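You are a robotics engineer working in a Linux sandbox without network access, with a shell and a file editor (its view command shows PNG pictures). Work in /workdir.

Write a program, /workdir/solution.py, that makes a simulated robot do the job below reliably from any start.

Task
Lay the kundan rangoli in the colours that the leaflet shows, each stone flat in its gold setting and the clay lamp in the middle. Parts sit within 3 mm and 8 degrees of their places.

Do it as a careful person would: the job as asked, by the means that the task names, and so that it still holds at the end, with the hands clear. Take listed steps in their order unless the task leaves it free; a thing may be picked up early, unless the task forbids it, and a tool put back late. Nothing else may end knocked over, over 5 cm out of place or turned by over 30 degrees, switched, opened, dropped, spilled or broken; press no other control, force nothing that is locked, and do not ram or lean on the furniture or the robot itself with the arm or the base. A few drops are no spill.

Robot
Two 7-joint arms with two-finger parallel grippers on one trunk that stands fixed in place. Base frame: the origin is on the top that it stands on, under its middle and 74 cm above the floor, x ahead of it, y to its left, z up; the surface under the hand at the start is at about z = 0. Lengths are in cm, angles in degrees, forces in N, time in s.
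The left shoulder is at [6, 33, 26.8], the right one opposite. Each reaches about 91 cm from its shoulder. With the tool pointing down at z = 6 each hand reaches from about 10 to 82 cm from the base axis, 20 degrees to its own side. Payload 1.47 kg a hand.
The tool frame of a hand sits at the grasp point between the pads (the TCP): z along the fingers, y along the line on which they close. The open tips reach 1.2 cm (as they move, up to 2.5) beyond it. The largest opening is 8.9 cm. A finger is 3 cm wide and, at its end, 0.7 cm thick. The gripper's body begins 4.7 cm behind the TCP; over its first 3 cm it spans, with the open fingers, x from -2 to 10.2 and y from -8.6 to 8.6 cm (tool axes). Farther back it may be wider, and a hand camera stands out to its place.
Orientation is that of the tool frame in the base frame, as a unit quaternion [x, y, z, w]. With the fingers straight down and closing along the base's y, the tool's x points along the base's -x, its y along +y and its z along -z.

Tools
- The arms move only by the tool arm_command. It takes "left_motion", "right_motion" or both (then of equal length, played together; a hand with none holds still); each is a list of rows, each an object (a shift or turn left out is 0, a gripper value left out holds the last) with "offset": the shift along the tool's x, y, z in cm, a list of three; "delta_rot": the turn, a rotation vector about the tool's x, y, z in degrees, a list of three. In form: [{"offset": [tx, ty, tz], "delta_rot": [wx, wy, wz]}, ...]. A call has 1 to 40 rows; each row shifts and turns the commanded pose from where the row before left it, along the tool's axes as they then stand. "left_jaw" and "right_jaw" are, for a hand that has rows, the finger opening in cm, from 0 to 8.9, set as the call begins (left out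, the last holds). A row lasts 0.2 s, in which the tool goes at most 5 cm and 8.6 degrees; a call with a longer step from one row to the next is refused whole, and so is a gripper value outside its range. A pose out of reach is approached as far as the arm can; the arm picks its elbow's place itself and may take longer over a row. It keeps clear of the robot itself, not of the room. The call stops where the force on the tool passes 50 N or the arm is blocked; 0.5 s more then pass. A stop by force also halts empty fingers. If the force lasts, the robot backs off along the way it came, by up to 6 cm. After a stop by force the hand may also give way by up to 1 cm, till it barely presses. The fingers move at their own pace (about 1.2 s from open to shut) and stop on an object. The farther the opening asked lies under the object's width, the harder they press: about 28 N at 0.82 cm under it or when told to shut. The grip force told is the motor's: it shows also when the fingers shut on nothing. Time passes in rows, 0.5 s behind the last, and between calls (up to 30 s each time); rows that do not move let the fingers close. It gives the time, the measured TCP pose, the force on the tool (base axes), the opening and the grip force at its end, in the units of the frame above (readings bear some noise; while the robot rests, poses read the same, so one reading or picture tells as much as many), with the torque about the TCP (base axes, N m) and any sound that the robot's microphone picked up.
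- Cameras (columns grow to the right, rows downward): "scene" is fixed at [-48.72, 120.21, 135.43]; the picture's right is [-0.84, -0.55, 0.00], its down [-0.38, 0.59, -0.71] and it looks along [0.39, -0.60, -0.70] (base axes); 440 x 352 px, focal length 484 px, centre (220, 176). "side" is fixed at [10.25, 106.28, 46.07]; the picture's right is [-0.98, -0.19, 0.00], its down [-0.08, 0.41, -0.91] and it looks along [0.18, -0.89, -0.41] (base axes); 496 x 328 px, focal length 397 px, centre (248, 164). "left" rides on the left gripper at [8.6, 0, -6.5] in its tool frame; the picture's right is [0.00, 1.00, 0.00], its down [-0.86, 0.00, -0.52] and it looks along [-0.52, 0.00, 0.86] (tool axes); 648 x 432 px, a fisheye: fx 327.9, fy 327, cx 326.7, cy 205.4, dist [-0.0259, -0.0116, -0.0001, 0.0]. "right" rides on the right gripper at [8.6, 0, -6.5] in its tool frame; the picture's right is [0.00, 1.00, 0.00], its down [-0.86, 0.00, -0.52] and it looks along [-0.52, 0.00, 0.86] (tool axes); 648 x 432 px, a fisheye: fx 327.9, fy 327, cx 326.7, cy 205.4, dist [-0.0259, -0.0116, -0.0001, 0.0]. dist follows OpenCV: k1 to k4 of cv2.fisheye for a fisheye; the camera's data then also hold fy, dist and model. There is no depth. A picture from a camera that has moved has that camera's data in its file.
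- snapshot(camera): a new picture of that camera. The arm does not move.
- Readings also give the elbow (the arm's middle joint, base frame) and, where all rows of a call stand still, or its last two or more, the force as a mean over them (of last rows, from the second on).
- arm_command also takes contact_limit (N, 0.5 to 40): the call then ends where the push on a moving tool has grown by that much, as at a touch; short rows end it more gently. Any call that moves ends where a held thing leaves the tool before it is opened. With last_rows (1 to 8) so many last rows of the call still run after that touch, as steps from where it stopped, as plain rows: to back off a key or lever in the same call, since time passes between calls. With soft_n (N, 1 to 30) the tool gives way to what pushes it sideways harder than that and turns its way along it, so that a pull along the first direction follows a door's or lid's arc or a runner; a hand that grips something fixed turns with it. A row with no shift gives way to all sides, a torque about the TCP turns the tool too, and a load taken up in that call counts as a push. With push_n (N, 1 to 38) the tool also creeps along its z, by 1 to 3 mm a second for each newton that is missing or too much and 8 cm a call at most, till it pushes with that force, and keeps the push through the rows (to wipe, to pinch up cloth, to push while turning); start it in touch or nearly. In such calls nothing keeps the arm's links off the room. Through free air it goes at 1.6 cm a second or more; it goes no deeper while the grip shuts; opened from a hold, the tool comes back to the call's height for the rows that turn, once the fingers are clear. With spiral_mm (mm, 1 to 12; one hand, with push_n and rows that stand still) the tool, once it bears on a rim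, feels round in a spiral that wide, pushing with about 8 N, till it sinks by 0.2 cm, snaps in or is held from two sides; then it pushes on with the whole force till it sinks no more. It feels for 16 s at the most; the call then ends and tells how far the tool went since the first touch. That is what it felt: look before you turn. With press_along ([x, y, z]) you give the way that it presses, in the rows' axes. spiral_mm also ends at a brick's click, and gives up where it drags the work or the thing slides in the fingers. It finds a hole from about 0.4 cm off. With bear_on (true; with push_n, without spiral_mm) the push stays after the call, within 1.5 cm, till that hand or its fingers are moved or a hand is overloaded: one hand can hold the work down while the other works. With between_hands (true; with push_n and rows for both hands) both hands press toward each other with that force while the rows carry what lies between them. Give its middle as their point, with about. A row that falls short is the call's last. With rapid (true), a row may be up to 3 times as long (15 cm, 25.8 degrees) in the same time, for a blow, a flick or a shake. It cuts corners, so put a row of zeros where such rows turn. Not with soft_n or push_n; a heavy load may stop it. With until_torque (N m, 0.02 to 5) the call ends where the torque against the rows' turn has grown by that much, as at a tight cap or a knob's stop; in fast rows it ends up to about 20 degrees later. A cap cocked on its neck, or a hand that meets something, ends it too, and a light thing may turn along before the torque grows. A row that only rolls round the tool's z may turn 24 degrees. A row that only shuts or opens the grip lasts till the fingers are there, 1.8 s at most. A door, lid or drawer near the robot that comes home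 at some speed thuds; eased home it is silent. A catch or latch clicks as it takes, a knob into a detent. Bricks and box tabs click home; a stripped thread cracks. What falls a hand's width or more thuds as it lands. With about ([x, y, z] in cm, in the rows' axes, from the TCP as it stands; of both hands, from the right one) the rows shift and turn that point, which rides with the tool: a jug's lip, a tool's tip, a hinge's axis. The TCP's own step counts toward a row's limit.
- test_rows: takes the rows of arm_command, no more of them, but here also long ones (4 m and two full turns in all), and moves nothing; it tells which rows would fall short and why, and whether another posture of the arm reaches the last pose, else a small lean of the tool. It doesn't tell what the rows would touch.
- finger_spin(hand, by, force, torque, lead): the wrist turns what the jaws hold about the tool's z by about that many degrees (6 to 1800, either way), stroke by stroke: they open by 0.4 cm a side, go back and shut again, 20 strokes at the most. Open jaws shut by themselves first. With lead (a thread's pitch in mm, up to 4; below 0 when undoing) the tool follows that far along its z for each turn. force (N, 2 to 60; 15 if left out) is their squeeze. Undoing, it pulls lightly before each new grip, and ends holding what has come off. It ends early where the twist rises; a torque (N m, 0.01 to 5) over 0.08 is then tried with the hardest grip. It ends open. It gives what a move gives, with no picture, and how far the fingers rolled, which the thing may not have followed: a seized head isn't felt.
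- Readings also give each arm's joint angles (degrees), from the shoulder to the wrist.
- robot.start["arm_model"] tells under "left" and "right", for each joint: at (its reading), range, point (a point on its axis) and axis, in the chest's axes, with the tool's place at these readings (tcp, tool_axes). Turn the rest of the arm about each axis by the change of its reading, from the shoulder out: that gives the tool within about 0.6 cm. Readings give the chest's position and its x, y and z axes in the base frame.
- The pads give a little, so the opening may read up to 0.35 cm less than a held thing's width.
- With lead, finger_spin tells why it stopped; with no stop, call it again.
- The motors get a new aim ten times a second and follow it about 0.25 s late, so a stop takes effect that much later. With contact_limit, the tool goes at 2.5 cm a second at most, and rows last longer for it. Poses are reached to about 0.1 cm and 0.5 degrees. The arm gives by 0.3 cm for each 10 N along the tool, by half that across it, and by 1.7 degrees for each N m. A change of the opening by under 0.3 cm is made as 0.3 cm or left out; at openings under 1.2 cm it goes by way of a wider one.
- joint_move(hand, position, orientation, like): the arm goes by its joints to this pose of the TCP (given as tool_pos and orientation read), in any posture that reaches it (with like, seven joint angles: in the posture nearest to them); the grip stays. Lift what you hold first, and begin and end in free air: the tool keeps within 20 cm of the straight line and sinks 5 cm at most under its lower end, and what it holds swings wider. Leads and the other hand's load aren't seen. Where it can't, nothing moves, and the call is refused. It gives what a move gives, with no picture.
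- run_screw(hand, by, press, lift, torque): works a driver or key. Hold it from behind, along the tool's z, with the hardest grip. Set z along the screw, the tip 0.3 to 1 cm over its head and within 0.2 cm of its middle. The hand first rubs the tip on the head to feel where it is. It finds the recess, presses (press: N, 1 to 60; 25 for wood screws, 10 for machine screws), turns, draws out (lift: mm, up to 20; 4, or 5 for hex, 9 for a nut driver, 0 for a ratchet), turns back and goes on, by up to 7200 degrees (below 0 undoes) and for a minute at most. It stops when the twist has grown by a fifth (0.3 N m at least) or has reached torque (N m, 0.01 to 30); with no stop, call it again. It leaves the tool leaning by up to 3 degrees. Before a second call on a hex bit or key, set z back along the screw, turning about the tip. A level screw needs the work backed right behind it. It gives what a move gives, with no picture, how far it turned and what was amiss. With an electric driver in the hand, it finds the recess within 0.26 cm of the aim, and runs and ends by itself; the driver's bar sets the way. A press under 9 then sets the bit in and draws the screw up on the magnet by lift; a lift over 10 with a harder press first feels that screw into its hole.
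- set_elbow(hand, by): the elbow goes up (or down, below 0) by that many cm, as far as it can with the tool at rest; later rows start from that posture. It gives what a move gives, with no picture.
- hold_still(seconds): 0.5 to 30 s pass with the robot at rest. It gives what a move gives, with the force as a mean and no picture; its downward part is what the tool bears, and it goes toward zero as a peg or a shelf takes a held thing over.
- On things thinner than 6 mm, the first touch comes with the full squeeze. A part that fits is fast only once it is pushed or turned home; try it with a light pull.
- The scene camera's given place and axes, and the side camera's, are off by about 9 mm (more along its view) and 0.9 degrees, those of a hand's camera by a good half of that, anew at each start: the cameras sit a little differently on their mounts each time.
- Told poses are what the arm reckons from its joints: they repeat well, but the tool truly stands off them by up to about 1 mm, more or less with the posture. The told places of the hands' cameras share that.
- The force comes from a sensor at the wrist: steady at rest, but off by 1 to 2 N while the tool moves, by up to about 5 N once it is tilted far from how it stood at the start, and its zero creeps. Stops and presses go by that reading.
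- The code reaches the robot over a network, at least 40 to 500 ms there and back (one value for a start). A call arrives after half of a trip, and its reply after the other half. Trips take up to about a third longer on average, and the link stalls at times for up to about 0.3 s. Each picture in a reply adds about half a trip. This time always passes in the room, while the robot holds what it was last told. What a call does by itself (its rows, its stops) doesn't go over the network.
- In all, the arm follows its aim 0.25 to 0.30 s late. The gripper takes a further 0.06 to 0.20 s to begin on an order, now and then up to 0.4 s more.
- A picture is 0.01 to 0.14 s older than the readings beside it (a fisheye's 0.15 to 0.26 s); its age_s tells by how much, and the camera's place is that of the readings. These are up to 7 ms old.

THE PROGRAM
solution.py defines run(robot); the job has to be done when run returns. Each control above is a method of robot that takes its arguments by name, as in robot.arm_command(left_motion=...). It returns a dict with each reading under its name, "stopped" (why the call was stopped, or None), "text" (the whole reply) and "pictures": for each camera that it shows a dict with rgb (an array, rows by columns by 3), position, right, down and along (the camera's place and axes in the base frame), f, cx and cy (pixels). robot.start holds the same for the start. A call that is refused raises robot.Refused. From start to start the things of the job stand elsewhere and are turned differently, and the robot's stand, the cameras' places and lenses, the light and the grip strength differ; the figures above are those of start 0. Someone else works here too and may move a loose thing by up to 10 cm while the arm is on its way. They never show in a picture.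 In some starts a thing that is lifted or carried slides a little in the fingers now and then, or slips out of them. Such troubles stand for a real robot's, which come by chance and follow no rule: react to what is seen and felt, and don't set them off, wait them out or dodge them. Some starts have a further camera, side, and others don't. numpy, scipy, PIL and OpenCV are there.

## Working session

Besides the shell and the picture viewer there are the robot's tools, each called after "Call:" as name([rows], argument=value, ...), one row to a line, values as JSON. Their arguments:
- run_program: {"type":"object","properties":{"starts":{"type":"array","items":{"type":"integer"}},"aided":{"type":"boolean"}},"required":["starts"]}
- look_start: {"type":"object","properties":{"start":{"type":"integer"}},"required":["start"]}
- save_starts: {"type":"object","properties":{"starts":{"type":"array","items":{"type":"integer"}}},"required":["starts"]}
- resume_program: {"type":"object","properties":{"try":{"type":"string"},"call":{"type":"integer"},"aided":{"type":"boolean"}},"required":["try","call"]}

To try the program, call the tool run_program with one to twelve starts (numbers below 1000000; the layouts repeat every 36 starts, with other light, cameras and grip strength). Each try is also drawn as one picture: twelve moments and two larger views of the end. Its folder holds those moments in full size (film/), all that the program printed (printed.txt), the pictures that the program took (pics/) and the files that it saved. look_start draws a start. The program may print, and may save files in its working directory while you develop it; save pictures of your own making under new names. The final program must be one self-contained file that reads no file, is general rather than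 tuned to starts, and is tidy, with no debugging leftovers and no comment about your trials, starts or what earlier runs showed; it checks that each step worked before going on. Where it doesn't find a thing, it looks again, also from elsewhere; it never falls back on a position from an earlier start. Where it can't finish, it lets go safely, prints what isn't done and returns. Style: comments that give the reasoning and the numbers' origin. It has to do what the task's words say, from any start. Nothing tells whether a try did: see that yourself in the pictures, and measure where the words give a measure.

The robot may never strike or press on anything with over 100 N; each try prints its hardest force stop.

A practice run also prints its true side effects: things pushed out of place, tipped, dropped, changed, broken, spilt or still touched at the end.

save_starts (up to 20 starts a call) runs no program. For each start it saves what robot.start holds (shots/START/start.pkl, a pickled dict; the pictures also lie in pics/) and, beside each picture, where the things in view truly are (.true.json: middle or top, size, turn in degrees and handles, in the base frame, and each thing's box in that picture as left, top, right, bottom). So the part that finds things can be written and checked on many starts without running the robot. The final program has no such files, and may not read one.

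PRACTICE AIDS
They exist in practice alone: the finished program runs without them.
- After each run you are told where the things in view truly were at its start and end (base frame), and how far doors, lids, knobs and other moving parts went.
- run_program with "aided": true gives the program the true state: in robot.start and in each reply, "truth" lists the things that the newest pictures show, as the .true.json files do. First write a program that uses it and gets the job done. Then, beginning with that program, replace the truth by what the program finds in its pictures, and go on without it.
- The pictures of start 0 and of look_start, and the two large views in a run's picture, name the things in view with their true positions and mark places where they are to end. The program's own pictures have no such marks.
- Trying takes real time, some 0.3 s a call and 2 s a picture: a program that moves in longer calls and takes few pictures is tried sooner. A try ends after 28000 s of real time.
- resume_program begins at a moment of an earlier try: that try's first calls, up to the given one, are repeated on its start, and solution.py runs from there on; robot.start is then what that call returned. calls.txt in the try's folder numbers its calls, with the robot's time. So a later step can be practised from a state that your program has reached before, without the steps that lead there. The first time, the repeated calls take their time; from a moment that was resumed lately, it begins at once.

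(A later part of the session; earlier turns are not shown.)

```bash
cd /workdir && cat build.sh && wc -l src/* && cat src/p1_kin.py src/p2_room.py
```

```text
#!/bin/bash
cd /workdir; cat src/p*.py > dev/lib.py
[ "$1" = sol ] && cp dev/lib.py solution.py
[ "$1" = dbg ] && cat dev/lib.py dev/hooks.py > solution.py
true
  188 src/p1_kin.py
  264 src/p2_room.py
   99 src/p3_view.py
  287 src/p4_parts.py
  196 src/p5_plate.py
  180 src/p6_arms.py
  146 src/p7_grasp.py
  588 src/p8_job.py
 1948 total
import time
from collections import namedtuple
from functools import cache, cached_property
from itertools import islice, product

import cv2
import numpy as np
from scipy.spatial import ConvexHull
from scipy.spatial.transform import Rotation

HANDS = ("left", "right")
UP = np.array([0.0, 0.0, 1.0])


def other_than(hand):
    return HANDS[1 - HANDS.index(hand)]


def unit(v):
    v = np.asarray(v, float)
    return v / np.linalg.norm(v, axis=-1, keepdims=True)


def turn(axis, degrees):
    """Rotation matrices about the x, y or z axis; degrees may be an array."""
    a = np.radians(np.asarray(degrees, float))
    i = "xyz".index(axis)
    j, k = (i + 1) % 3, (i + 2) % 3
    R = np.zeros(a.shape + (3, 3))
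    R[..., i, i] = 1
    R[..., j, j] = R[..., k, k] = np.cos(a)
    R[..., k, j] = np.sin(a)
    R[..., j, k] = -np.sin(a)
    return R


def frame(R=np.eye(3), p=(0, 0, 0)):
    """4 x 4 poses from rotations and places; either may be a stack."""
    R, p = np.asarray(R, float), np.asarray(p, float)
    T = np.zeros(np.broadcast_shapes(R.shape[:-2], p.shape[:-1]) + (4, 4))
    T[..., :3, :3], T[..., :3, 3], T[..., 3, 3] = R, p, 1
    return T


def inverse(T):
    R = np.swapaxes(T[..., :3, :3], -1, -2)
    return frame(R, -(R @ T[..., :3, 3:])[..., 0])


def carry(T, points):
    """Points (n, 3) given in the frames T, in the frame that T is given in."""
    return points @ np.swapaxes(T[..., :3, :3], -1, -2) + T[..., None, :3, 3]


def shifted(T, by):
    T = np.array(T)
    T[..., :3, 3] += by
    return T


def twist(x):
    """Pose from a shift (cm) and a rotation vector (degrees)."""
    return frame(Rotation.from_rotvec(x[3:6], degrees=True).as_matrix(), x[:3])


def angle_of(R):
    return np.degrees(np.arccos(np.clip((np.trace(R[..., :3, :3], axis1=-2, axis2=-1) - 1) / 2, -1, 1)))


def tilt_of(T):
    return np.degrees(np.arccos(np.clip(T[..., 2, 2], -1, 1)))


def wrap(degrees, period=360.0):
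    return (degrees + period / 2) % period - period / 2


def pointing_down(p, yaw=0.0, pitch=0.0):
    """Tool pose with the fingers down. At yaw 0 the camera is on the robot's side; a positive
    pitch raises the camera and turns its view toward the vertical."""
    return frame(turn("z", yaw) @ np.diag([-1.0, 1, -1]) @ turn("y", pitch), p)


# ---------------------------------------------------------------------------------------------
# Kinematics. The figures are arm_model's, turned back to all joints at zero (arm straight up),
# from the right shoulder. The left arm is the right one's mirror image at equal readings.
# ---------------------------------------------------------------------------------------------
SHOULDER = np.array([6.0, -33.0, 26.8])
ELBOW = np.array([5.25, 0, 29.3])
WRIST = np.array([-2.5, 0, 63.55])
FLANGE = np.array([-10.1, 0, 73.25])
TOOL_AT_ZERO = frame(np.diag([-1.0, -1, 1]), [-10.1, 0, 88.23])
PIVOTS = [np.zeros(3)] * 3 + [ELBOW, WRIST, WRIST, FLANGE]
Q_MIN = np.array([-175.0, -116, -175, -3, -175, -95, -175])
Q_MAX = np.array([175.0, 118, 175, 181, 175, 178, 175])
MIRROR = np.diag([1.0, -1, 1, 1])


def mirrored(hand, T):
    return MIRROR @ T @ MIRROR if hand == "left" else T


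def joint_frame(j, degrees):
    R = turn("zy"[j % 2], degrees)
    return frame(R, PIVOTS[j] - R @ PIVOTS[j])


def link_frames(q):
    """Frames of the right arm's column, its seven links and its tool, for readings (..., 7)."""
    q = np.asarray(q, float)
    frames = [frame(p=np.broadcast_to(SHOULDER, q.shape[:-1] + (3,)))]
    for j in range(7):
        frames.append(frames[-1] @ joint_frame(j, q[..., j]))
    return frames + [frames[-1] @ TOOL_AT_ZERO]


def tool_pose(hand, q):
    return mirrored(hand, link_frames(q)[-1])


def postures(hand, poses, step=10.0):
    """Joint angles that reach the tool poses (n, 4, 4), and the index of the pose of each.

    The last joint is stepped through its range. That fixes the wrist; its distance from the
    shoulder fixes the elbow, and the arm's swivel follows from joints 5 and 6 being square."""
    q7 = np.arange(-170.0, 170.1, step)
    link6 = (mirrored(hand, poses) @ inverse(TOOL_AT_ZERO))[:, None] @ joint_frame(6, -q7)
    index = np.repeat(np.arange(len(poses)), len(q7))
    q7, link6 = np.tile(q7, len(poses)), link6.reshape(-1, 4, 4)
    reach = link6[:, :3, :3] @ WRIST + link6[:, :3, 3] - SHOULDER
    upper, fore = np.linalg.norm(ELBOW), np.linalg.norm(WRIST - ELBOW)
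    bend = ((reach ** 2).sum(1) - upper ** 2 - fore ** 2) / (2 * upper * fore)
    straight = np.arctan2(ELBOW[0], ELBOW[2]) - np.arctan2(*(WRIST - ELBOW)[::2])
    q4 = np.degrees(np.arccos(np.clip(bend, -1, 1)) + straight)
    R4 = turn("y", q4)
    line, line0 = unit(reach), unit(ELBOW + R4 @ (WRIST - ELBOW))
    square0 = np.cross([0, 1.0, 0], line0)
    axis6 = link6[:, :3, 1]
    along = (axis6 * line).sum(1)
    across = np.sqrt(np.maximum(1 - along ** 2, 1e-9))
    e1 = (axis6 - along[:, None] * line) / across[:, None]
    cos = -along * (R4[:, :, 2] * line0).sum(1) / (across * (R4[:, :, 2] * square0).sum(1))
    exists = (np.abs(bend) < 1) & (np.abs(cos) < 1)
    sin = np.sqrt(np.maximum(1 - cos ** 2, 0))
    found = []
    for swivel in (1, -1):
        square = cos[:, None] * e1 + swivel * sin[:, None] * np.cross(line, e1)
        R3 = (np.stack([line, square, np.cross(line, square)], 2)
              @ np.stack([line0, square0, np.cross(line0, square0)], 1))
        R56 = np.swapaxes(R3 @ R4, 1, 2) @ link6[:, :3, :3]
        q5 = np.degrees(np.arctan2(-R56[:, 0, 1], R56[:, 1, 1]))
        q6 = np.degrees(np.arctan2(-R56[:, 2, 0], R56[:, 2, 2]))
        for s in (1, -1):
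            q1 = np.degrees(np.arctan2(s * R3[:, 1, 2], s * R3[:, 0, 2]))
            q3 = np.degrees(np.arctan2(s * R3[:, 2, 1], -s * R3[:, 2, 0]))
            found.append(np.stack([q1, s * tilt_of(R3), q3, q4, q5, q6, q7], 1))
    q = np.concatenate(found)
    keep = np.tile(exists, 4) & (joint_slack(q) > 0)
    return q[keep], np.tile(index, 4)[keep]


def joint_slack(q):
    return np.minimum(q - Q_MIN, Q_MAX - q).min(-1)


def follow(hand, q, poses):
    """Where the joints (n, 7) go when the tool moves on to poses close by with the least joint
    motion, as it does under arm_command. Also returns how far (cm) each pose is missed."""
    goal, q = mirrored(hand, poses), np.array(q, float)
    lever = 20.0  # cm of miss that one radian of turn counts for
    for _ in range(7):
        frames = link_frames(q)
        tool = frames[-1]
        spin = Rotation.from_matrix(goal[..., :3, :3] @ np.swapaxes(tool[..., :3, :3], -1, -2))
        miss = np.concatenate([goal[..., :3, 3] - tool[..., :3, 3], lever * spin.as_rotvec()], -1)
        size = np.linalg.norm(miss, axis=-1)
        if size.max() < 0.02:
            break
        columns = []
        for j in range(7):
            axis = frames[j][..., :3, 2 - j % 2]
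            arm = tool[..., :3, 3] - carry(frames[j], PIVOTS[j][None])[..., 0, :]
            columns.append(np.concatenate([np.cross(axis, arm), lever * axis], -1))
        J = np.stack(columns, -1)
        Jt = np.swapaxes(J, -1, -2)
        miss *= np.minimum(1, 4 / np.maximum(size, 1e-9))[..., None]
        q += np.degrees(Jt @ np.linalg.solve(J @ Jt + 0.3 * np.eye(6), miss[..., None]))[..., 0]
    return q, size


# ---------------------------------------------------------------------------------------------
# Shapes of the robot and the room, as balls and distance functions. The robot keeps clear only
# of itself, and the wall on the right is within reach of the elbow.
# ---------------------------------------------------------------------------------------------
def balls(capsules, spacing=0.8):
    """Rows (x, y, z, radius) along capsules (end, end, radius), spaced by a share of the radius."""
    rows = []
    for a, b, r in capsules:
        n = int(np.ceil(np.linalg.norm(np.subtract(b, a)) / (spacing * r))) + 1
        rows += [(*p, r) for p in np.linspace(a, b, n)]
    return np.array(rows)


# Outlines of the links as the cameras show them, in the frame of the arm straight up.
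LINK_BALLS = [balls(c) for c in (
    [((0, 0, -24), (0, 0, -12), 4.7), ((-7, -1.5, -24), (-7, 1.5, -24), 2.0), ((0, 0, -25), (0, 0, -25), 6.3),
     ((0, 0, -20), (0, 0, -20), 5.8), ((0, 0, -16), (0, 0, -16), 5.2)],
    [((0, 0, -8.5), (0, 0, 0), 4.7), ((0, 3.5, 0), (0, 6, 0), 4.8)],
    [((0, 8.5, 0), (0, 8.5, 12), 4.8), ((0, 5, 12), (0, 0, 12), 4.8), ((0, 0, 15), (0, 0, 18), 4.5)],
    [((1.5, 0, 21), (5.25, 0, 29.3), 4.5), ((5.25, -3, 29.3), (5.25, -6, 29.3), 4.4)],
    [((5.25, -8, 29.3), (-2.5, -8, 39), 4.3), ((-2.5, -4, 39), (-2.5, 0, 39.5), 4.4),
     ((-2.5, 0, 43), (-2.5, 0, 46), 4.1)],
    [((-2.5, 0, 49), (-2.5, 0, 51), 4.0), ((-2.5, -3, 54), (-2.5, -6.5, 63.55), 3.7)],
    [((-2.5, -3.5, 63.55), (-2.5, 2, 63.55), 4.0), ((-6, 0, 63.55), (-6, 0, 63.55), 4.0),
     ((-10.1, 0, 62), (-10.1, 0, 71), 4.1)],
)]
LINK_OF_BALL = np.concatenate([[k] * len(b) for k, b in enumerate(LINK_BALLS)])
LINK_RADII = np.concatenate([b[:, 3] for b in LINK_BALLS])
# The camera mast between the arms: foot, bracket, pole.
MAST_BALLS = balls([((0, 0, 0), (0, 0, 5), 4.5), ((6, 0, 10), (-8, 0, 10), 3.0),
                    ((0, 0, 12), (-17, 0, 80), 2.5), ((-12, 0, 92), (0, 0, 100), 7.0)])
# What the robot's own check adds to the gripper, opposite the camera.
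BACK_OF_HAND = balls([((-4.2, 0, -7), (-4.2, 0, -14), 3.0)])
WIDEST = 8.9
FINGER_WIDTH = 3.0


def tip_reach(opening):
    """How far the finger tips stand beyond the TCP: they swing on 5.5 cm links."""
    return 2.5 - 5.5 + np.sqrt(5.5 ** 2 - (opening / 2 - 0.9) ** 2)


@cache
def body_balls(opening):
    """The gripper behind its fingers, in the tool frame: wrist, housing, camera and knuckles."""
    parts = [((0, 0, -10), (0, 0, -15), 4.2), ((0, -4, -16), (0, 4, -16), 1.8),
             ((-4.2, 0, -9), (-4.2, 0, -12), 1.8), ((0, -3.5, -7), (0, 3.5, -7), 2.3),
             ((9.3, 0, -7.8), (9.3, 0, -7.8), 2.3), ((8, 0, -9), (3.7, 0, -12), 1.1)]
    for s in (1, -1):
        knuckle = (0, s * (4.8 + opening / 3), -3.45 - 0.35 * opening)
        parts += [((0, s * (opening / 2 + 1.3), tip_reach(opening) - 5.2), knuckle, 1.3),
                  (knuckle, (0, s * 4.5, -9), 1.3)]
    return balls(parts, 1.0)


def finger_points(opening):
    """Points on the last 3 cm of both fingers, which thicken from 0.7 cm at their ends."""
    across = np.linspace(-FINGER_WIDTH / 2, FINGER_WIDTH / 2, 7)
    return np.array([(x, s * (opening / 2 + out), tip_reach(opening) - up) for x in across for s in (1, -1)
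                     for out, up in ((0, 0), (0.7, 0), (0, 1), (0.85, 1), (1.0, 2), (1.15, 3))])


def hand_balls(opening):
    y, z = opening / 2, tip_reach(opening)
    fingers = [((x, s * (y + 0.4), z - 0.6), (x, s * (y + 0.7), z - 4), 0.9) for x in (-0.9, 0.9) for s in (1, -1)]
    return np.vstack([body_balls(opening), balls(fingers, 1.3)])


def arm_points(hand, q):
    """Centres of the link balls, and the tool's pose, in the base frame."""
    frames = link_frames(q)
    points = np.concatenate([carry(T, b[:, :3]) for T, b in zip(frames, LINK_BALLS)], -2)
    return points * ([1, -1, 1] if hand == "left" else 1), mirrored(hand, frames[-1])


def gaps(points, radii, others, other_radii):
    """Smallest gap from each ball (..., n) to the other balls (..., m)."""
    square = ((points ** 2).sum(-1)[..., None] + (others ** 2).sum(-1)[..., None, :]
              - 2 * points @ np.swapaxes(others, -1, -2))
    return (np.sqrt(np.maximum(square, 0)) - other_radii).min(-1) - radii


def outside(excess):
    """Distance to a box or wedge, from the distances to its faces (last axis)."""
    return np.linalg.norm(np.maximum(excess, 0), axis=-1) + np.minimum(excess.max(-1), 0)


def to_cylinder(P, centre, radius, top):
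    return outside(np.stack([np.linalg.norm(P[..., :2] - centre, axis=-1) - radius, P[..., 2] - top], -1))


def to_columns(P):
    return to_cylinder(np.abs(P), np.abs(SHOULDER[:2]), 4.7, SHOULDER[2])


# Measured by touch and with the calibrated hand cameras.
LEAFLET_SLOPE = np.radians(60.0)
LEAFLET_SIZE = (42.0, 29.7)  # A3
MAT_TOP = 0.9
PLATE_TOP, PLATE_RADIUS = 1.86, 14.5
RIM_HEIGHT = 0.3  # of the gold settings


class Room:
    """The plate and what stands round it, all square to the robot's base. The offsets from the
    plate only tell where to look: each is measured before the work begins."""

    def __init__(self, plate):
        self.plate = plate
        x, y = plate[:2, 3]
        self.right_wall, self.front_wall = y - 69.0, x + 38.5
        self.leaflet_foot = np.array([x + 18.4, y])  # the middle of the sheet's lower edge
        self.mat = [x - 15.5, x + 16.5, y - 41.0, y + 41.0]  # x from, x to, y from, y to

    def to_walls(self, P):
        return np.minimum(P[..., 1] - self.right_wall, self.front_wall - P[..., 0])

    def to_leaflet(self, P):
        """The sheet and the prop behind it, taken as one wedge up to the wall."""
        x, y, z = P[..., 0] - self.leaflet_foot[0], P[..., 1] - self.leaflet_foot[1], P[..., 2]
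        face = np.maximum(z * np.cos(LEAFLET_SLOPE) - x * np.sin(LEAFLET_SLOPE),
                          z - LEAFLET_SIZE[1] * np.sin(LEAFLET_SLOPE) - 0.5)
        return outside(np.stack([face, np.abs(y) - LEAFLET_SIZE[0] / 2], -1))

    def to_mat(self, P):
        x0, x1, y0, y1 = self.mat
        return outside(np.stack([np.abs(P[..., 0] - (x0 + x1) / 2) - (x1 - x0) / 2,
                                 np.abs(P[..., 1] - (y0 + y1) / 2) - (y1 - y0) / 2,
                                 P[..., 2] - MAT_TOP], -1))

    def to_ground(self, P, rims=RIM_HEIGHT):
        """Distance to whatever a part can lie on: table, mat, plate and the arms' flanges."""
        return np.minimum.reduce([
            P[..., 2], self.to_mat(P), to_cylinder(P, self.plate[:2, 3], PLATE_RADIUS, PLATE_TOP + rims),
            to_cylinder(np.abs(P), np.abs(SHOULDER[:2]), 6.3, 1.2)])

    def level_at(self, place):
        """Height of the ground under a point."""
        if np.linalg.norm(place[:2] - self.plate[:2, 3]) < PLATE_RADIUS:
            return PLATE_TOP
        return MAT_TOP if self.to_mat(place * [1, 1, 0]) < 0 else 0.0

    def on_table(self, place):
        """The table ends 7 cm behind the robot's middle and 60 cm to the left of the plate's."""
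        return place[0] > -7.5 and place[1] < self.plate[1, 3] + 62 and self.to_walls(place) > 0

    def in_sight(self, eyes, target, margin=2.0):
        """Whether neither the leaflet nor the mast nor an arm's column hides the target."""
        P = np.linspace(eyes, np.broadcast_to(target, eyes.shape), 40, axis=-2)
        clear = np.minimum.reduce([self.to_leaflet(P), gaps(P, 0, MAST_BALLS[:, :3], MAST_BALLS[:, 3]), to_columns(P)])
        return clear.min(-1) > np.clip(clear[..., -1] - 0.3, 0, margin)


OVER_PARTS = 6.5  # 1.8 cm over the highest thing, the lamp's wick on the plate


class Space:
    """Clearance of one arm while the other stands still. Each figure has its safety margin taken
    off, so that anything over 0 is free. load: a ball round what the hand holds, or None."""

    def __init__(self, room, hand, other_q, opening, load=None):
        self.room, self.hand = room, hand
        self.gripper = hand_balls(opening) if load is None else np.vstack([hand_balls(opening), load])
        self.hull = np.vstack([body_balls(opening), BACK_OF_HAND])
        points, tool = arm_points(other_than(hand), other_q)
        wide = hand_balls(WIDEST)
        self.others = np.vstack([points, carry(tool, wide[:, :3])])
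        self.other_radii = np.concatenate([LINK_RADII, wide[:, 3]])

    def headroom(self, tools):
        """How far the whole hand is over whatever lies on the table."""
        return (carry(tools, self.gripper[:, :3])[..., 2] - self.gripper[:, 3]).min(-1) - OVER_PARTS

    def way_down(self, tools):
        """Chains (..., 3, 4, 4) that come down on the tool poses from over all parts: first along
        the fingers, which keeps clear of tall things, and the last 2.8 cm as steeply as they fit."""
        across, ahead = tools[..., :3, 1], tools[..., :3, 2]
        up = UP - across * across[..., 2:]
        lack = np.maximum(0.8 - self.headroom(tools), 0)[..., None]
        near = shifted(tools, up * np.minimum(lack, 2.8) / np.maximum(up[..., 2:], 0.4))
        far = shifted(near, ahead * np.maximum(lack - 2.8, 0) / np.minimum(ahead[..., 2:], -0.4))
        return np.stack([far, near, tools], -3)

    def of_hand(self, tools):
        P, r = carry(tools, self.gripper[:, :3]), self.gripper[:, 3]
        return np.minimum.reduce([
            self.room.to_walls(P) - r - 2.0, self.room.to_leaflet(P) - r - 0.7,
            gaps(P, r, MAST_BALLS[:, :3], MAST_BALLS[:, 3]) - 0.7, to_columns(P) - r - 1.8,
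            gaps(P, r, self.others, self.other_radii) - 1.5]).min(-1)

    def of_arm(self, q):
        points, tools = arm_points(self.hand, q)

        def links(first, last):
            pick = (LINK_OF_BALL >= first) & (LINK_OF_BALL <= last)
            return points[..., pick, :], LINK_RADII[pick]
        P, r = links(1, 6)
        hand = carry(tools, self.hull[:, :3]), self.hull[:, 3]
        distances = [self.room.to_walls(P) - r - 3.0, self.room.to_leaflet(P) - r - 2.0,
                     P[..., 2] - r - OVER_PARTS, gaps(P, r, MAST_BALLS[:, :3], MAST_BALLS[:, 3]) - 2.0,
                     gaps(P, r, self.others, self.other_radii) - 3.0,
                     # Much nearer to itself than this, the arm refuses to go (by test_rows).
                     gaps(*links(5, 6), *links(0, 2)) - 2.2, gaps(*links(4, 4), *links(0, 1)) - 0.5,
                     gaps(*hand, *links(0, 1)) - 2.8, gaps(*hand, *links(2, 4)) - 1.2]
        return np.minimum(np.concatenate(distances, -1).min(-1), self.of_hand(tools))

    def passable(self, a, b, floor):
        q = np.linspace(a, b, int((np.abs(b - a) * JOINT_LEVERS).sum() / 170) + 3)  # steps of 3 cm
        return self.headroom(tool_pose(self.hand, q)).min() >= 0 and self.of_arm(q).min() >= floor

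    def route(self, start, goal, rng):
        """Postures to go through, straight, or over a raised middle, or by two trees grown together."""
        # An end that is itself inside a margin may be left or reached at that clearance.
        floor = min(0.0, self.of_arm(np.array([start, goal])).min() - 0.2)
        if self.passable(start, goal, floor):
            return [goal]
        for lift in (2, 5, 10, 18):
            middle = (start + goal) / 2
            ends = tool_pose(self.hand, np.array([start, goal]))
            over = tool_pose(self.hand, middle)
            over[2, 3] = ends[:, 2, 3].mean() + lift
            middle = follow(self.hand, middle, over)[0]
            if joint_slack(middle) > 5 and self.passable(start, middle, floor) and self.passable(middle, goal, floor):
                return [middle, goal]
        trees = [[[start]], [[goal]]]
        for attempt in range(600):
            grown, other = trees[attempt % 2], trees[1 - attempt % 2]
            spread = 8 + attempt / 5
            aim = start + rng.random() * (goal - start) + rng.normal(0, spread, 7)
            branch = min(grown, key=lambda path: effort(path[-1], aim))
            step = branch[-1] + (aim - branch[-1]) * min(1, 60 / effort(branch[-1], aim))
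            step = np.clip(step, Q_MIN + 8, Q_MAX - 8)
            if not self.passable(branch[-1], step, floor):
                continue
            grown.append(branch + [step])
            meeting = min(other, key=lambda path: effort(path[-1], step))
            if self.passable(step, meeting[-1], floor):
                path = grown[-1] + meeting[::-1]
                return self.shortened(path if attempt % 2 == 0 else path[::-1], floor)
        return None

    def shortened(self, path, floor):
        kept, i = [], 0
        while i < len(path) - 1:
            i = next(j for j in range(len(path) - 1, i, -1)
                     if j == i + 1 or self.passable(path[i], path[j], floor))
            kept.append(path[i])
        return kept


# How far (cm) each joint is from the farthest thing that it swings, roughly.
JOINT_LEVERS = np.array([60.0, 60, 50, 50, 28, 28, 10])


def effort(a, b):
    return np.sqrt((((b - a) * JOINT_LEVERS / 60) ** 2).sum(-1))


def awkwardness(q):
    """Cost of a posture: best with the elbow up and bent, the wrist straight and no joint near its end."""
    return (25 * (1 - np.cos(np.radians(q[..., 1]))) + np.abs(q[..., 2]) / 8 + np.abs(q[..., 4]) / 8
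            + np.maximum(55 - q[..., 3], 0) / 2 + 2 * np.maximum(15 - joint_slack(q), 0))
```

```bash
cd /workdir && cat src/p6_arms.py src/p7_grasp.py
```

```text
# ---------------------------------------------------------------------------------------------
# Moving and looking. One arm works while the other is parked. Between places an arm goes by its
# joints, high over the parts; near them it goes in straight lines and stops at a touch.
# ---------------------------------------------------------------------------------------------
class Setback(Exception):
    """A step did not work; what it was about is looked at afresh."""


CAMERA_AT = np.array([8.6, 0, -6.5])
CAMERA_TILT = 31.2
PARKED = np.array([0.0, -20, 0, 85, 0, 50])  # joints 1 to 6: upright, the hand 50 cm over the table
SQUEEZE = 0.7  # of the arm's margins may be given up where nothing else reaches
STILL = {"offset": [0.0, 0.0, 0.0]}


def rows_between(start, goal, stride):
    """Rows of arm_command for a straight line, with strides of at most that many cm."""
    spin = Rotation.from_matrix(start[:3, :3].T @ goal[:3, :3]).as_rotvec(degrees=True)
    way = start[:3, :3].T @ (goal[:3, 3] - start[:3, 3])
    n = int(min(32, max(np.linalg.norm(way) / stride, np.linalg.norm(spin) / 8) + 1))
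    return [{"offset": Rotation.from_rotvec(-k * spin / n, degrees=True).apply(way / n).tolist(),
             "delta_rot": (spin / n).tolist()} for k in range(n)]


class Arms:
    def __init__(self, robot):
        self.robot, self.now = robot, robot.start
        # Until the plate is found, a room straight ahead keeps the hands off the table's far half.
        self.room = Room(frame(p=[30, 0, PLATE_TOP]))
        self.lens = {hand: Lens() for hand in HANDS}
        self.mounts = {hand: [] for hand in HANDS}
        self.load = {hand: None for hand in HANDS}  # balls round what a hand holds
        self.parked = set()
        self.rng = np.random.default_rng(0)

    def tool(self, hand):
        return frame(Rotation.from_quat(self.now[hand + "_orientation"]).as_matrix(), self.now[hand + "_tool_pos"])

    def joints(self, hand):
        return np.array(self.now[hand + "_joint angles"])

    def opening(self, hand):
        return self.now[hand + "_grip_width"]

    def space(self, hand, opening=None, load=None):
        """For plans, the other arm is taken as parked: it will be before this one moves."""
        other = other_than(hand)
        other_q = self.joints(other) if other in self.parked else np.append(PARKED, 0)
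        return Space(self.room, hand, other_q, opening or self.opening(hand), self.load[hand] if load is None else load)

    def command(self, hand, rows, jaw=None, **options):
        """Returns whether the call was stopped."""
        if jaw is not None:
            options[hand + "_jaw"] = float(np.clip(jaw, 0, WIDEST))
        try:
            self.now = self.robot.arm_command(**{hand + "_motion": rows}, **options)
        except self.robot.Refused as refusal:
            raise Setback(f"a move was refused: {refusal}") from None
        self.parked.discard(hand)
        return self.now["stopped"] is not None

    def line(self, hand, goal, start=None, stride=2.5, jaw=None, **options):
        start = self.tool(hand) if start is None else start
        return self.command(hand, rows_between(start, goal, stride), jaw, **options)

    def rise(self, hand, jaw=None):
        """Back up till the hand is over everything; with jaw, the fingers go there first."""
        far, near, tool = self.space(hand, jaw).way_down(self.tool(hand))
        rows = [STILL] * 6 * (jaw is not None)
        if far[2, 3] - tool[2, 3] > 0.5:
            rows += rows_between(tool, near, 0.6) + rows_between(near, far, 2.0)
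        if rows:
            self.command(hand, rows, jaw)

    def travel(self, hand, goal):
        """To a posture by the joints, with the other arm out of the way."""
        self.park(other_than(hand))
        self.by_joints(hand, goal)

    def by_joints(self, hand, goal):
        self.rise(hand)
        space = Space(self.room, hand, self.joints(other_than(hand)), self.opening(hand), self.load[hand])
        path = space.route(self.joints(hand), goal, self.rng)
        if path is None:
            raise Setback("no free way for the arm")
        self.parked.discard(hand)
        for q in path:
            self.swing(hand, q)

    def swing(self, hand, q, splits=4):
        """One straight move in joint space. The robot refuses those that swing the tool far out or
        down, or goes to another posture instead; their parts keep to the same checked way."""
        start = self.joints(hand)
        way = tool_pose(hand, np.linspace(start, q, 12))
        places = way[:, :3, 3]
        bow = gaps(places, 0, np.linspace(places[0], places[-1], 30), 0).max()
        sag = places[[0, -1], 2].min() - places[:, 2].min()
        if splits == 0 or (bow < 15 and sag < 3.5):
            try:
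                self.now = self.robot.joint_move(
                    hand=hand, position=places[-1].tolist(), like=q.tolist(),
                    orientation=Rotation.from_matrix(way[-1, :3, :3]).as_quat().tolist())
                if np.linalg.norm(self.tool(hand)[:3, 3] - places[-1]) > 1.0:
                    raise Setback(f"the arm did not arrive: {self.now['stopped']}")
                return
            except self.robot.Refused as refusal:
                if splits == 0:
                    raise Setback(f"a move was refused: {refusal}") from None
        # Not with the wrist straight: there a pose does not tell joints 5 and 7 apart.
        between = max((start + share * (q - start) for share in (0.5, 0.33, 0.67)), key=lambda q: min(abs(q[5]), 12))
        for part in (between, q):
            self.swing(hand, part, splits - 1)

    def park(self, hand):
        if hand not in self.parked:
            self.by_joints(hand, np.append(PARKED, np.clip(self.joints(hand)[6], -160, 160)))
            self.parked.add(hand)

    def posture_for(self, hand, chains, costs, space, start=None):
        """The best of some chains (n, k, 4, 4) of tool poses: the first is reached by the joints,
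        the others follow in straight lines. Returns (cost, index, first posture), or None."""
        start = self.joints(hand) if start is None else start
        usable = np.flatnonzero((space.headroom(chains[:, 0]) > 0.3) & (space.of_hand(chains).min(-1) > 0))
        q, index = postures(hand, chains[usable, 0], 8)
        index = usable[index]
        total = costs[index] + awkwardness(q) + 0.12 * effort(start, q)
        order, best = np.argsort(total)[:4000], None
        for batch in (order[i:i + 80] for i in range(0, len(order), 80)):
            if best and best[0] < total[batch[0]]:
                break
            end = q[batch]
            free = np.minimum(space.of_arm(end), joint_slack(end) - 5)
            for k in range(1, chains.shape[1]):
                if free.max() > -SQUEEZE:
                    end, miss = follow(hand, end, chains[index[batch], k])
                    free = np.minimum.reduce([free, space.of_arm(end), joint_slack(end) - 5, 5 - 30 * miss])
            score = np.where(free > -SQUEEZE, total[batch] + 5 * np.maximum(2.5 - free, 0) + 100 * np.maximum(-free, 0), np.inf)
            if score.min() < (best[0] if best else np.inf):
                best = score.min(), index[batch[score.argmin()]], q[batch[score.argmin()]]
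        return best

    def look(self, hand):
        """A view from where the hand is. Its tool is the tool's pose, worked out from the camera's:
        that is told without noise."""
        time.sleep(0.15)  # the picture is up to 0.26 s old, and the arm has only just come to rest
        view = View(self.robot.snapshot(camera=hand)["pictures"][hand], self.lens[hand])
        mounts = self.mounts[hand]
        if len(mounts) < 8:
            mounts.append(inverse(self.tool(hand)) @ view.told)
        mount = np.mean(mounts, 0)
        view.tool = view.told @ inverse(frame(Rotation.from_matrix(mount[:3, :3]).as_matrix(), mount[:3, 3]))
        return view

    def vantage(self, hand, target, eyes, aside=38):
        """The best posture that has the camera at one of the eyes and the target well in view:
        at most aside degrees off the picture's middle, and clear of the fingers in its lower part."""
        eyes = eyes[self.room.in_sight(eyes, target)]
        turns = pointing_down(np.zeros(3), *np.meshgrid(np.arange(0, 360, 20), [-30, -15, 0, 12, 25])).reshape(-1, 4, 4)
        tools = frame(turns[:, :3, :3], eyes[:, None] - turns[:, :3, :3] @ CAMERA_AT).reshape(-1, 4, 4)
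        x, y, z = (carry(inverse(tools), target[None])[:, 0] - CAMERA_AT).T
        down = np.degrees(np.arctan2(-x, z)) - CAMERA_TILT
        side = np.degrees(np.arctan2(np.abs(y), np.hypot(x, z)))
        good = (side < aside) & (down > -min(aside, 21)) & (down < 4)
        costs = (side + 180 - tilt_of(tools)) / 8
        return self.posture_for(hand, tools[good, None], costs[good], self.space(hand))

    def look_at(self, hand, target, eyes, aside=38):
        """A view of the target from one of the eyes, or None if the arm reaches none of them."""
        best = self.vantage(hand, target, eyes, aside)
        if best is None:
            return None
        self.travel(hand, best[2])
        return self.look(hand)


def eyes_round(target, out, up, directions=range(0, 360, 30)):
    """Places for the camera, out from and up over the target."""
    return target + turn("z", list(directions)) @ [out, 0, up]


# ---------------------------------------------------------------------------------------------
# Grasps. The fingers close on a pair of parallel walls, which squares the part up. Only to turn
# a drop over do they take it by its ends.
# ---------------------------------------------------------------------------------------------
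class Part:
    def __init__(self, tint, place, seen_from):
        self.tint, self.shape = tint, SHAPE_OF[tint]
        self.place, self.seen_from = place, seen_from  # its middle, and from how far that was taken
        self.pose = None     # once it is measured closely
        self.face = None     # the one it lies level on; 0 is its underside
        self.setting = None  # once it is laid
        self.sightings = 1
        self.setbacks = 0
        self.failed = []     # tool poses of the grasps that the fingers did not get to

    def __str__(self):
        return f"{self.tint} {self.shape.name}"

    def lies_at(self, pose, face):
        self.pose, self.face, self.place, self.seen_from = pose, face, centre_of(self.shape, pose), 0.0

    def distance(self, P):
        """At most the distance to points; an unmeasured part counts as a cylinder round its place."""
        if self.pose is None:
            return to_cylinder(P, self.place[:2], self.shape.radius + 0.3, self.place[2] + 1.7)
        planes = self.shape.planes @ inverse(self.pose)
        return (P @ planes[:, :3].T + planes[:, 3]).max(-1)


class Setting:
    def __init__(self, shape, radius, direction, tint):
        self.shape, self.tint, self.direction = shape, tint, direction
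        # The poses on the plate in which a part sits in it.
        self.seats = frame(turn("z", direction)) @ frame(shape.turns[::2 if shape is LAMP else 1], [radius, 0, 0])


def hand_room(tools, openings, room, others):
    """How far the hand is from the ground and from other parts, at each of the tool poses."""
    ground, parts = np.full(len(tools), 9.0), np.full(len(tools), 9.0)
    for opening in openings:
        shape = np.vstack([np.pad(finger_points(opening), ((0, 0), (0, 1))), body_balls(opening)])
        P, r = carry(tools, shape[:, :3]), shape[:, 3]
        ground = np.minimum(ground, (room.to_ground(P) - 1.15 * r).min(-1))
        for part in others:
            near = np.linalg.norm(P - part.place, axis=-1) - r < part.shape.radius + 2.5
            distances = np.full(near.shape, 9.0)
            distances[near] = part.distance(P[near])
            parts = np.minimum(parts, (distances - r).min(-1))
    return ground, parts


def squared_up(grip, held):
    """A part's pose in the tool's frame once the fingers have closed on it."""
    across, middle = held[:3, :3] @ grip.across, carry(held, grip.patch).mean(0)
    spin = Rotation.align_vectors([[0, np.sign(across[1]), 0]], [across])[0].as_matrix()
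    return frame(spin, middle * [1, 0, 1] - spin @ middle) @ held


SPARE = 0.55  # between each pad and the part on the way down
Grasp = namedtuple("Grasp", "tool opening grip cost")


def grasps_of(part, room, others, straight):
    """Ways to take a part without touching anything else. With straight, only those from which it
    can go into a setting: nearly upright, and with the finger tips higher than the rims."""
    pitches = (0, -8, 8, -16, 16) if straight else np.arange(-40, 57, 8)
    depths = (0.7, 0.25, 0.05, -0.2) if straight else (0.9, 0.55, 0.25, 0, -0.2, -0.4, -0.6, -0.9)
    choices = (1, -1), pitches, (0, -0.9, 0.9), depths
    side, pitch, offset, depth = np.array(list(product(*choices))).T
    least = 0.05 if room.level_at(part.place) == PLATE_TOP else 0.15  # the rims cover little of the plate
    found = []
    for grip in part.shape.grips:
        normal, middle = part.pose[:3, :3] @ grip.across, carry(part.pose, grip.patch).mean(0)
        slope = np.degrees(np.arcsin(np.clip(normal[2], -1, 1)))
        # The fingers may close up to 24 degrees off the normal of parallel walls: the part gives way.
        for give in (0, -12, 12, -24, 24) if grip.square and not straight else (0,):
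            roll = slope + give
            if abs(roll) > 37 or (straight and not grip.square):
                continue
            across = np.append(unit(normal[:2]) * np.cos(np.radians(roll)), np.sin(np.radians(roll)))
            down = unit(across * across[2] - UP)
            opening = 2 * np.abs((carry(part.pose, part.shape.corners) - middle) @ across).max() + 2 * SPARE
            R = np.stack([np.cross(across, down), across, down], 1) @ turn("z", 90 - 90 * side) @ turn("y", pitch)
            tools = frame(R, middle + R[..., 0] * offset[:, None] + R[..., 2] * (depth - tip_reach(grip.width))[:, None])
            held = inverse(tools) @ part.pose
            P = carry(held, grip.patch)
            covered = np.mean((np.abs(P[..., 0]) < FINGER_WIDTH / 2) & (P[..., 2] < tip_reach(grip.width)), -1)
            tips = carry(inverse(held), finger_points(grip.width))[..., 2].min(-1)
            ground, parts = hand_room(tools, (opening, grip.width), room, others)
            good = (covered > 0.35) & (tips > RIM_HEIGHT + 0.15) if straight else covered > 0.2
            costs = (np.abs(pitch) * (0.8 if straight else 0.15) + 0.2 * abs(roll) + 0.9 * abs(give) + 5 * np.abs(offset)
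                     + 40 * (1 - covered) + 300 * np.maximum(0.4 - covered, 0) + 20 * (not grip.square)
                     + 25 * np.maximum(0.8 - parts, 0) + 25 * np.maximum(0.5 - ground, 0))
            costs = np.where(good & (ground > least) & (parts > 0.15), costs, np.inf)
            # The best depth of each is enough.
            best = np.arange(0, len(costs), len(depths)) + costs.reshape(-1, len(depths)).argmin(1)
            found += [Grasp(tools[k], round(opening, 1), grip, costs[k]) for k in best if costs[k] < np.inf]
    return found


def in_hand(part, grasp):
    return squared_up(grasp.grip, inverse(grasp.tool) @ part.pose)


PITCHES, ROLLS = np.mgrid[-40:57:4, -24:25:12].reshape(2, -1)
LEANS = pointing_down(np.zeros(3)) @ frame(turn("x", ROLLS) @ turn("y", PITCHES))


def righting(shape, grip, held):
    """How to lean the tool to put a held part down so that it ends more upright, and a cost.

    Let go within 55 degrees of upright, a stone falls onto its underside; on a wall or on its
    crown it stays within 20 degrees. A stone on its crown cannot be turned upright at once, so it
    is laid on a wall first."""
    downs = -(LEANS @ held)[:, 2, :3]
    faces = np.swapaxes(shape.turns @ shape.faces.T, 1, 2)
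    off = np.degrees(np.arccos(np.clip((faces @ downs.T).max(0), -1, 1)))
    costs = np.minimum.reduce([off[0] + np.maximum(off[0] - 20, 0) + 8 * np.maximum(off[0] - 38, 0),
                               250 + 3 * off[1], 80 + 3 * off[2:].min(0) + 8 * np.maximum(off[2:].min(0) - 16, 0)])
    # The part has to touch down before the hand does.
    body = body_balls(grip.width + 2)
    lowest = np.minimum(carry(LEANS, finger_points(grip.width))[..., 2].min(-1),
                        (carry(LEANS, body[:, :3])[..., 2] - body[:, 3]).min(-1) - 0.7)
    lead = lowest - carry(LEANS @ held, shape.corners)[..., 2].min(-1)
    costs += 0.25 * np.abs(PITCHES) + 0.6 * np.abs(ROLLS) + 150 * np.maximum(0.3 - lead, 0)
    return LEANS[costs.argmin(), :3, :3], costs.min()


def load_of(shape, held):
    corners = shape.corners[::len(shape.corners) // 60 + 1]
    return np.pad(carry(held, corners), ((0, 0), (0, 1)), constant_values=0.1)


def slide_in_hand(view, tint, held, spread):
    """How a view shows a held part to differ from its pose in the tool's frame (cm and degrees,
    along and about the tool's axes), and the fit's score. spread: how freely each may change."""
    shape = SHAPE_OF[tint]

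    def change(T):
        now = inverse(view.tool) @ T
        spin = Rotation.from_matrix(now[:3, :3] @ held[:3, :3].T).as_rotvec(degrees=True)
        return np.append(centre_of(shape, now) - centre_of(shape, held), spin)
    pose, score = fit_outline([view], tint, view.tool @ held, lambda T: change(T) / spread, (4, 2.5), PLATE_FLOOR)
    return change(pose), score
```

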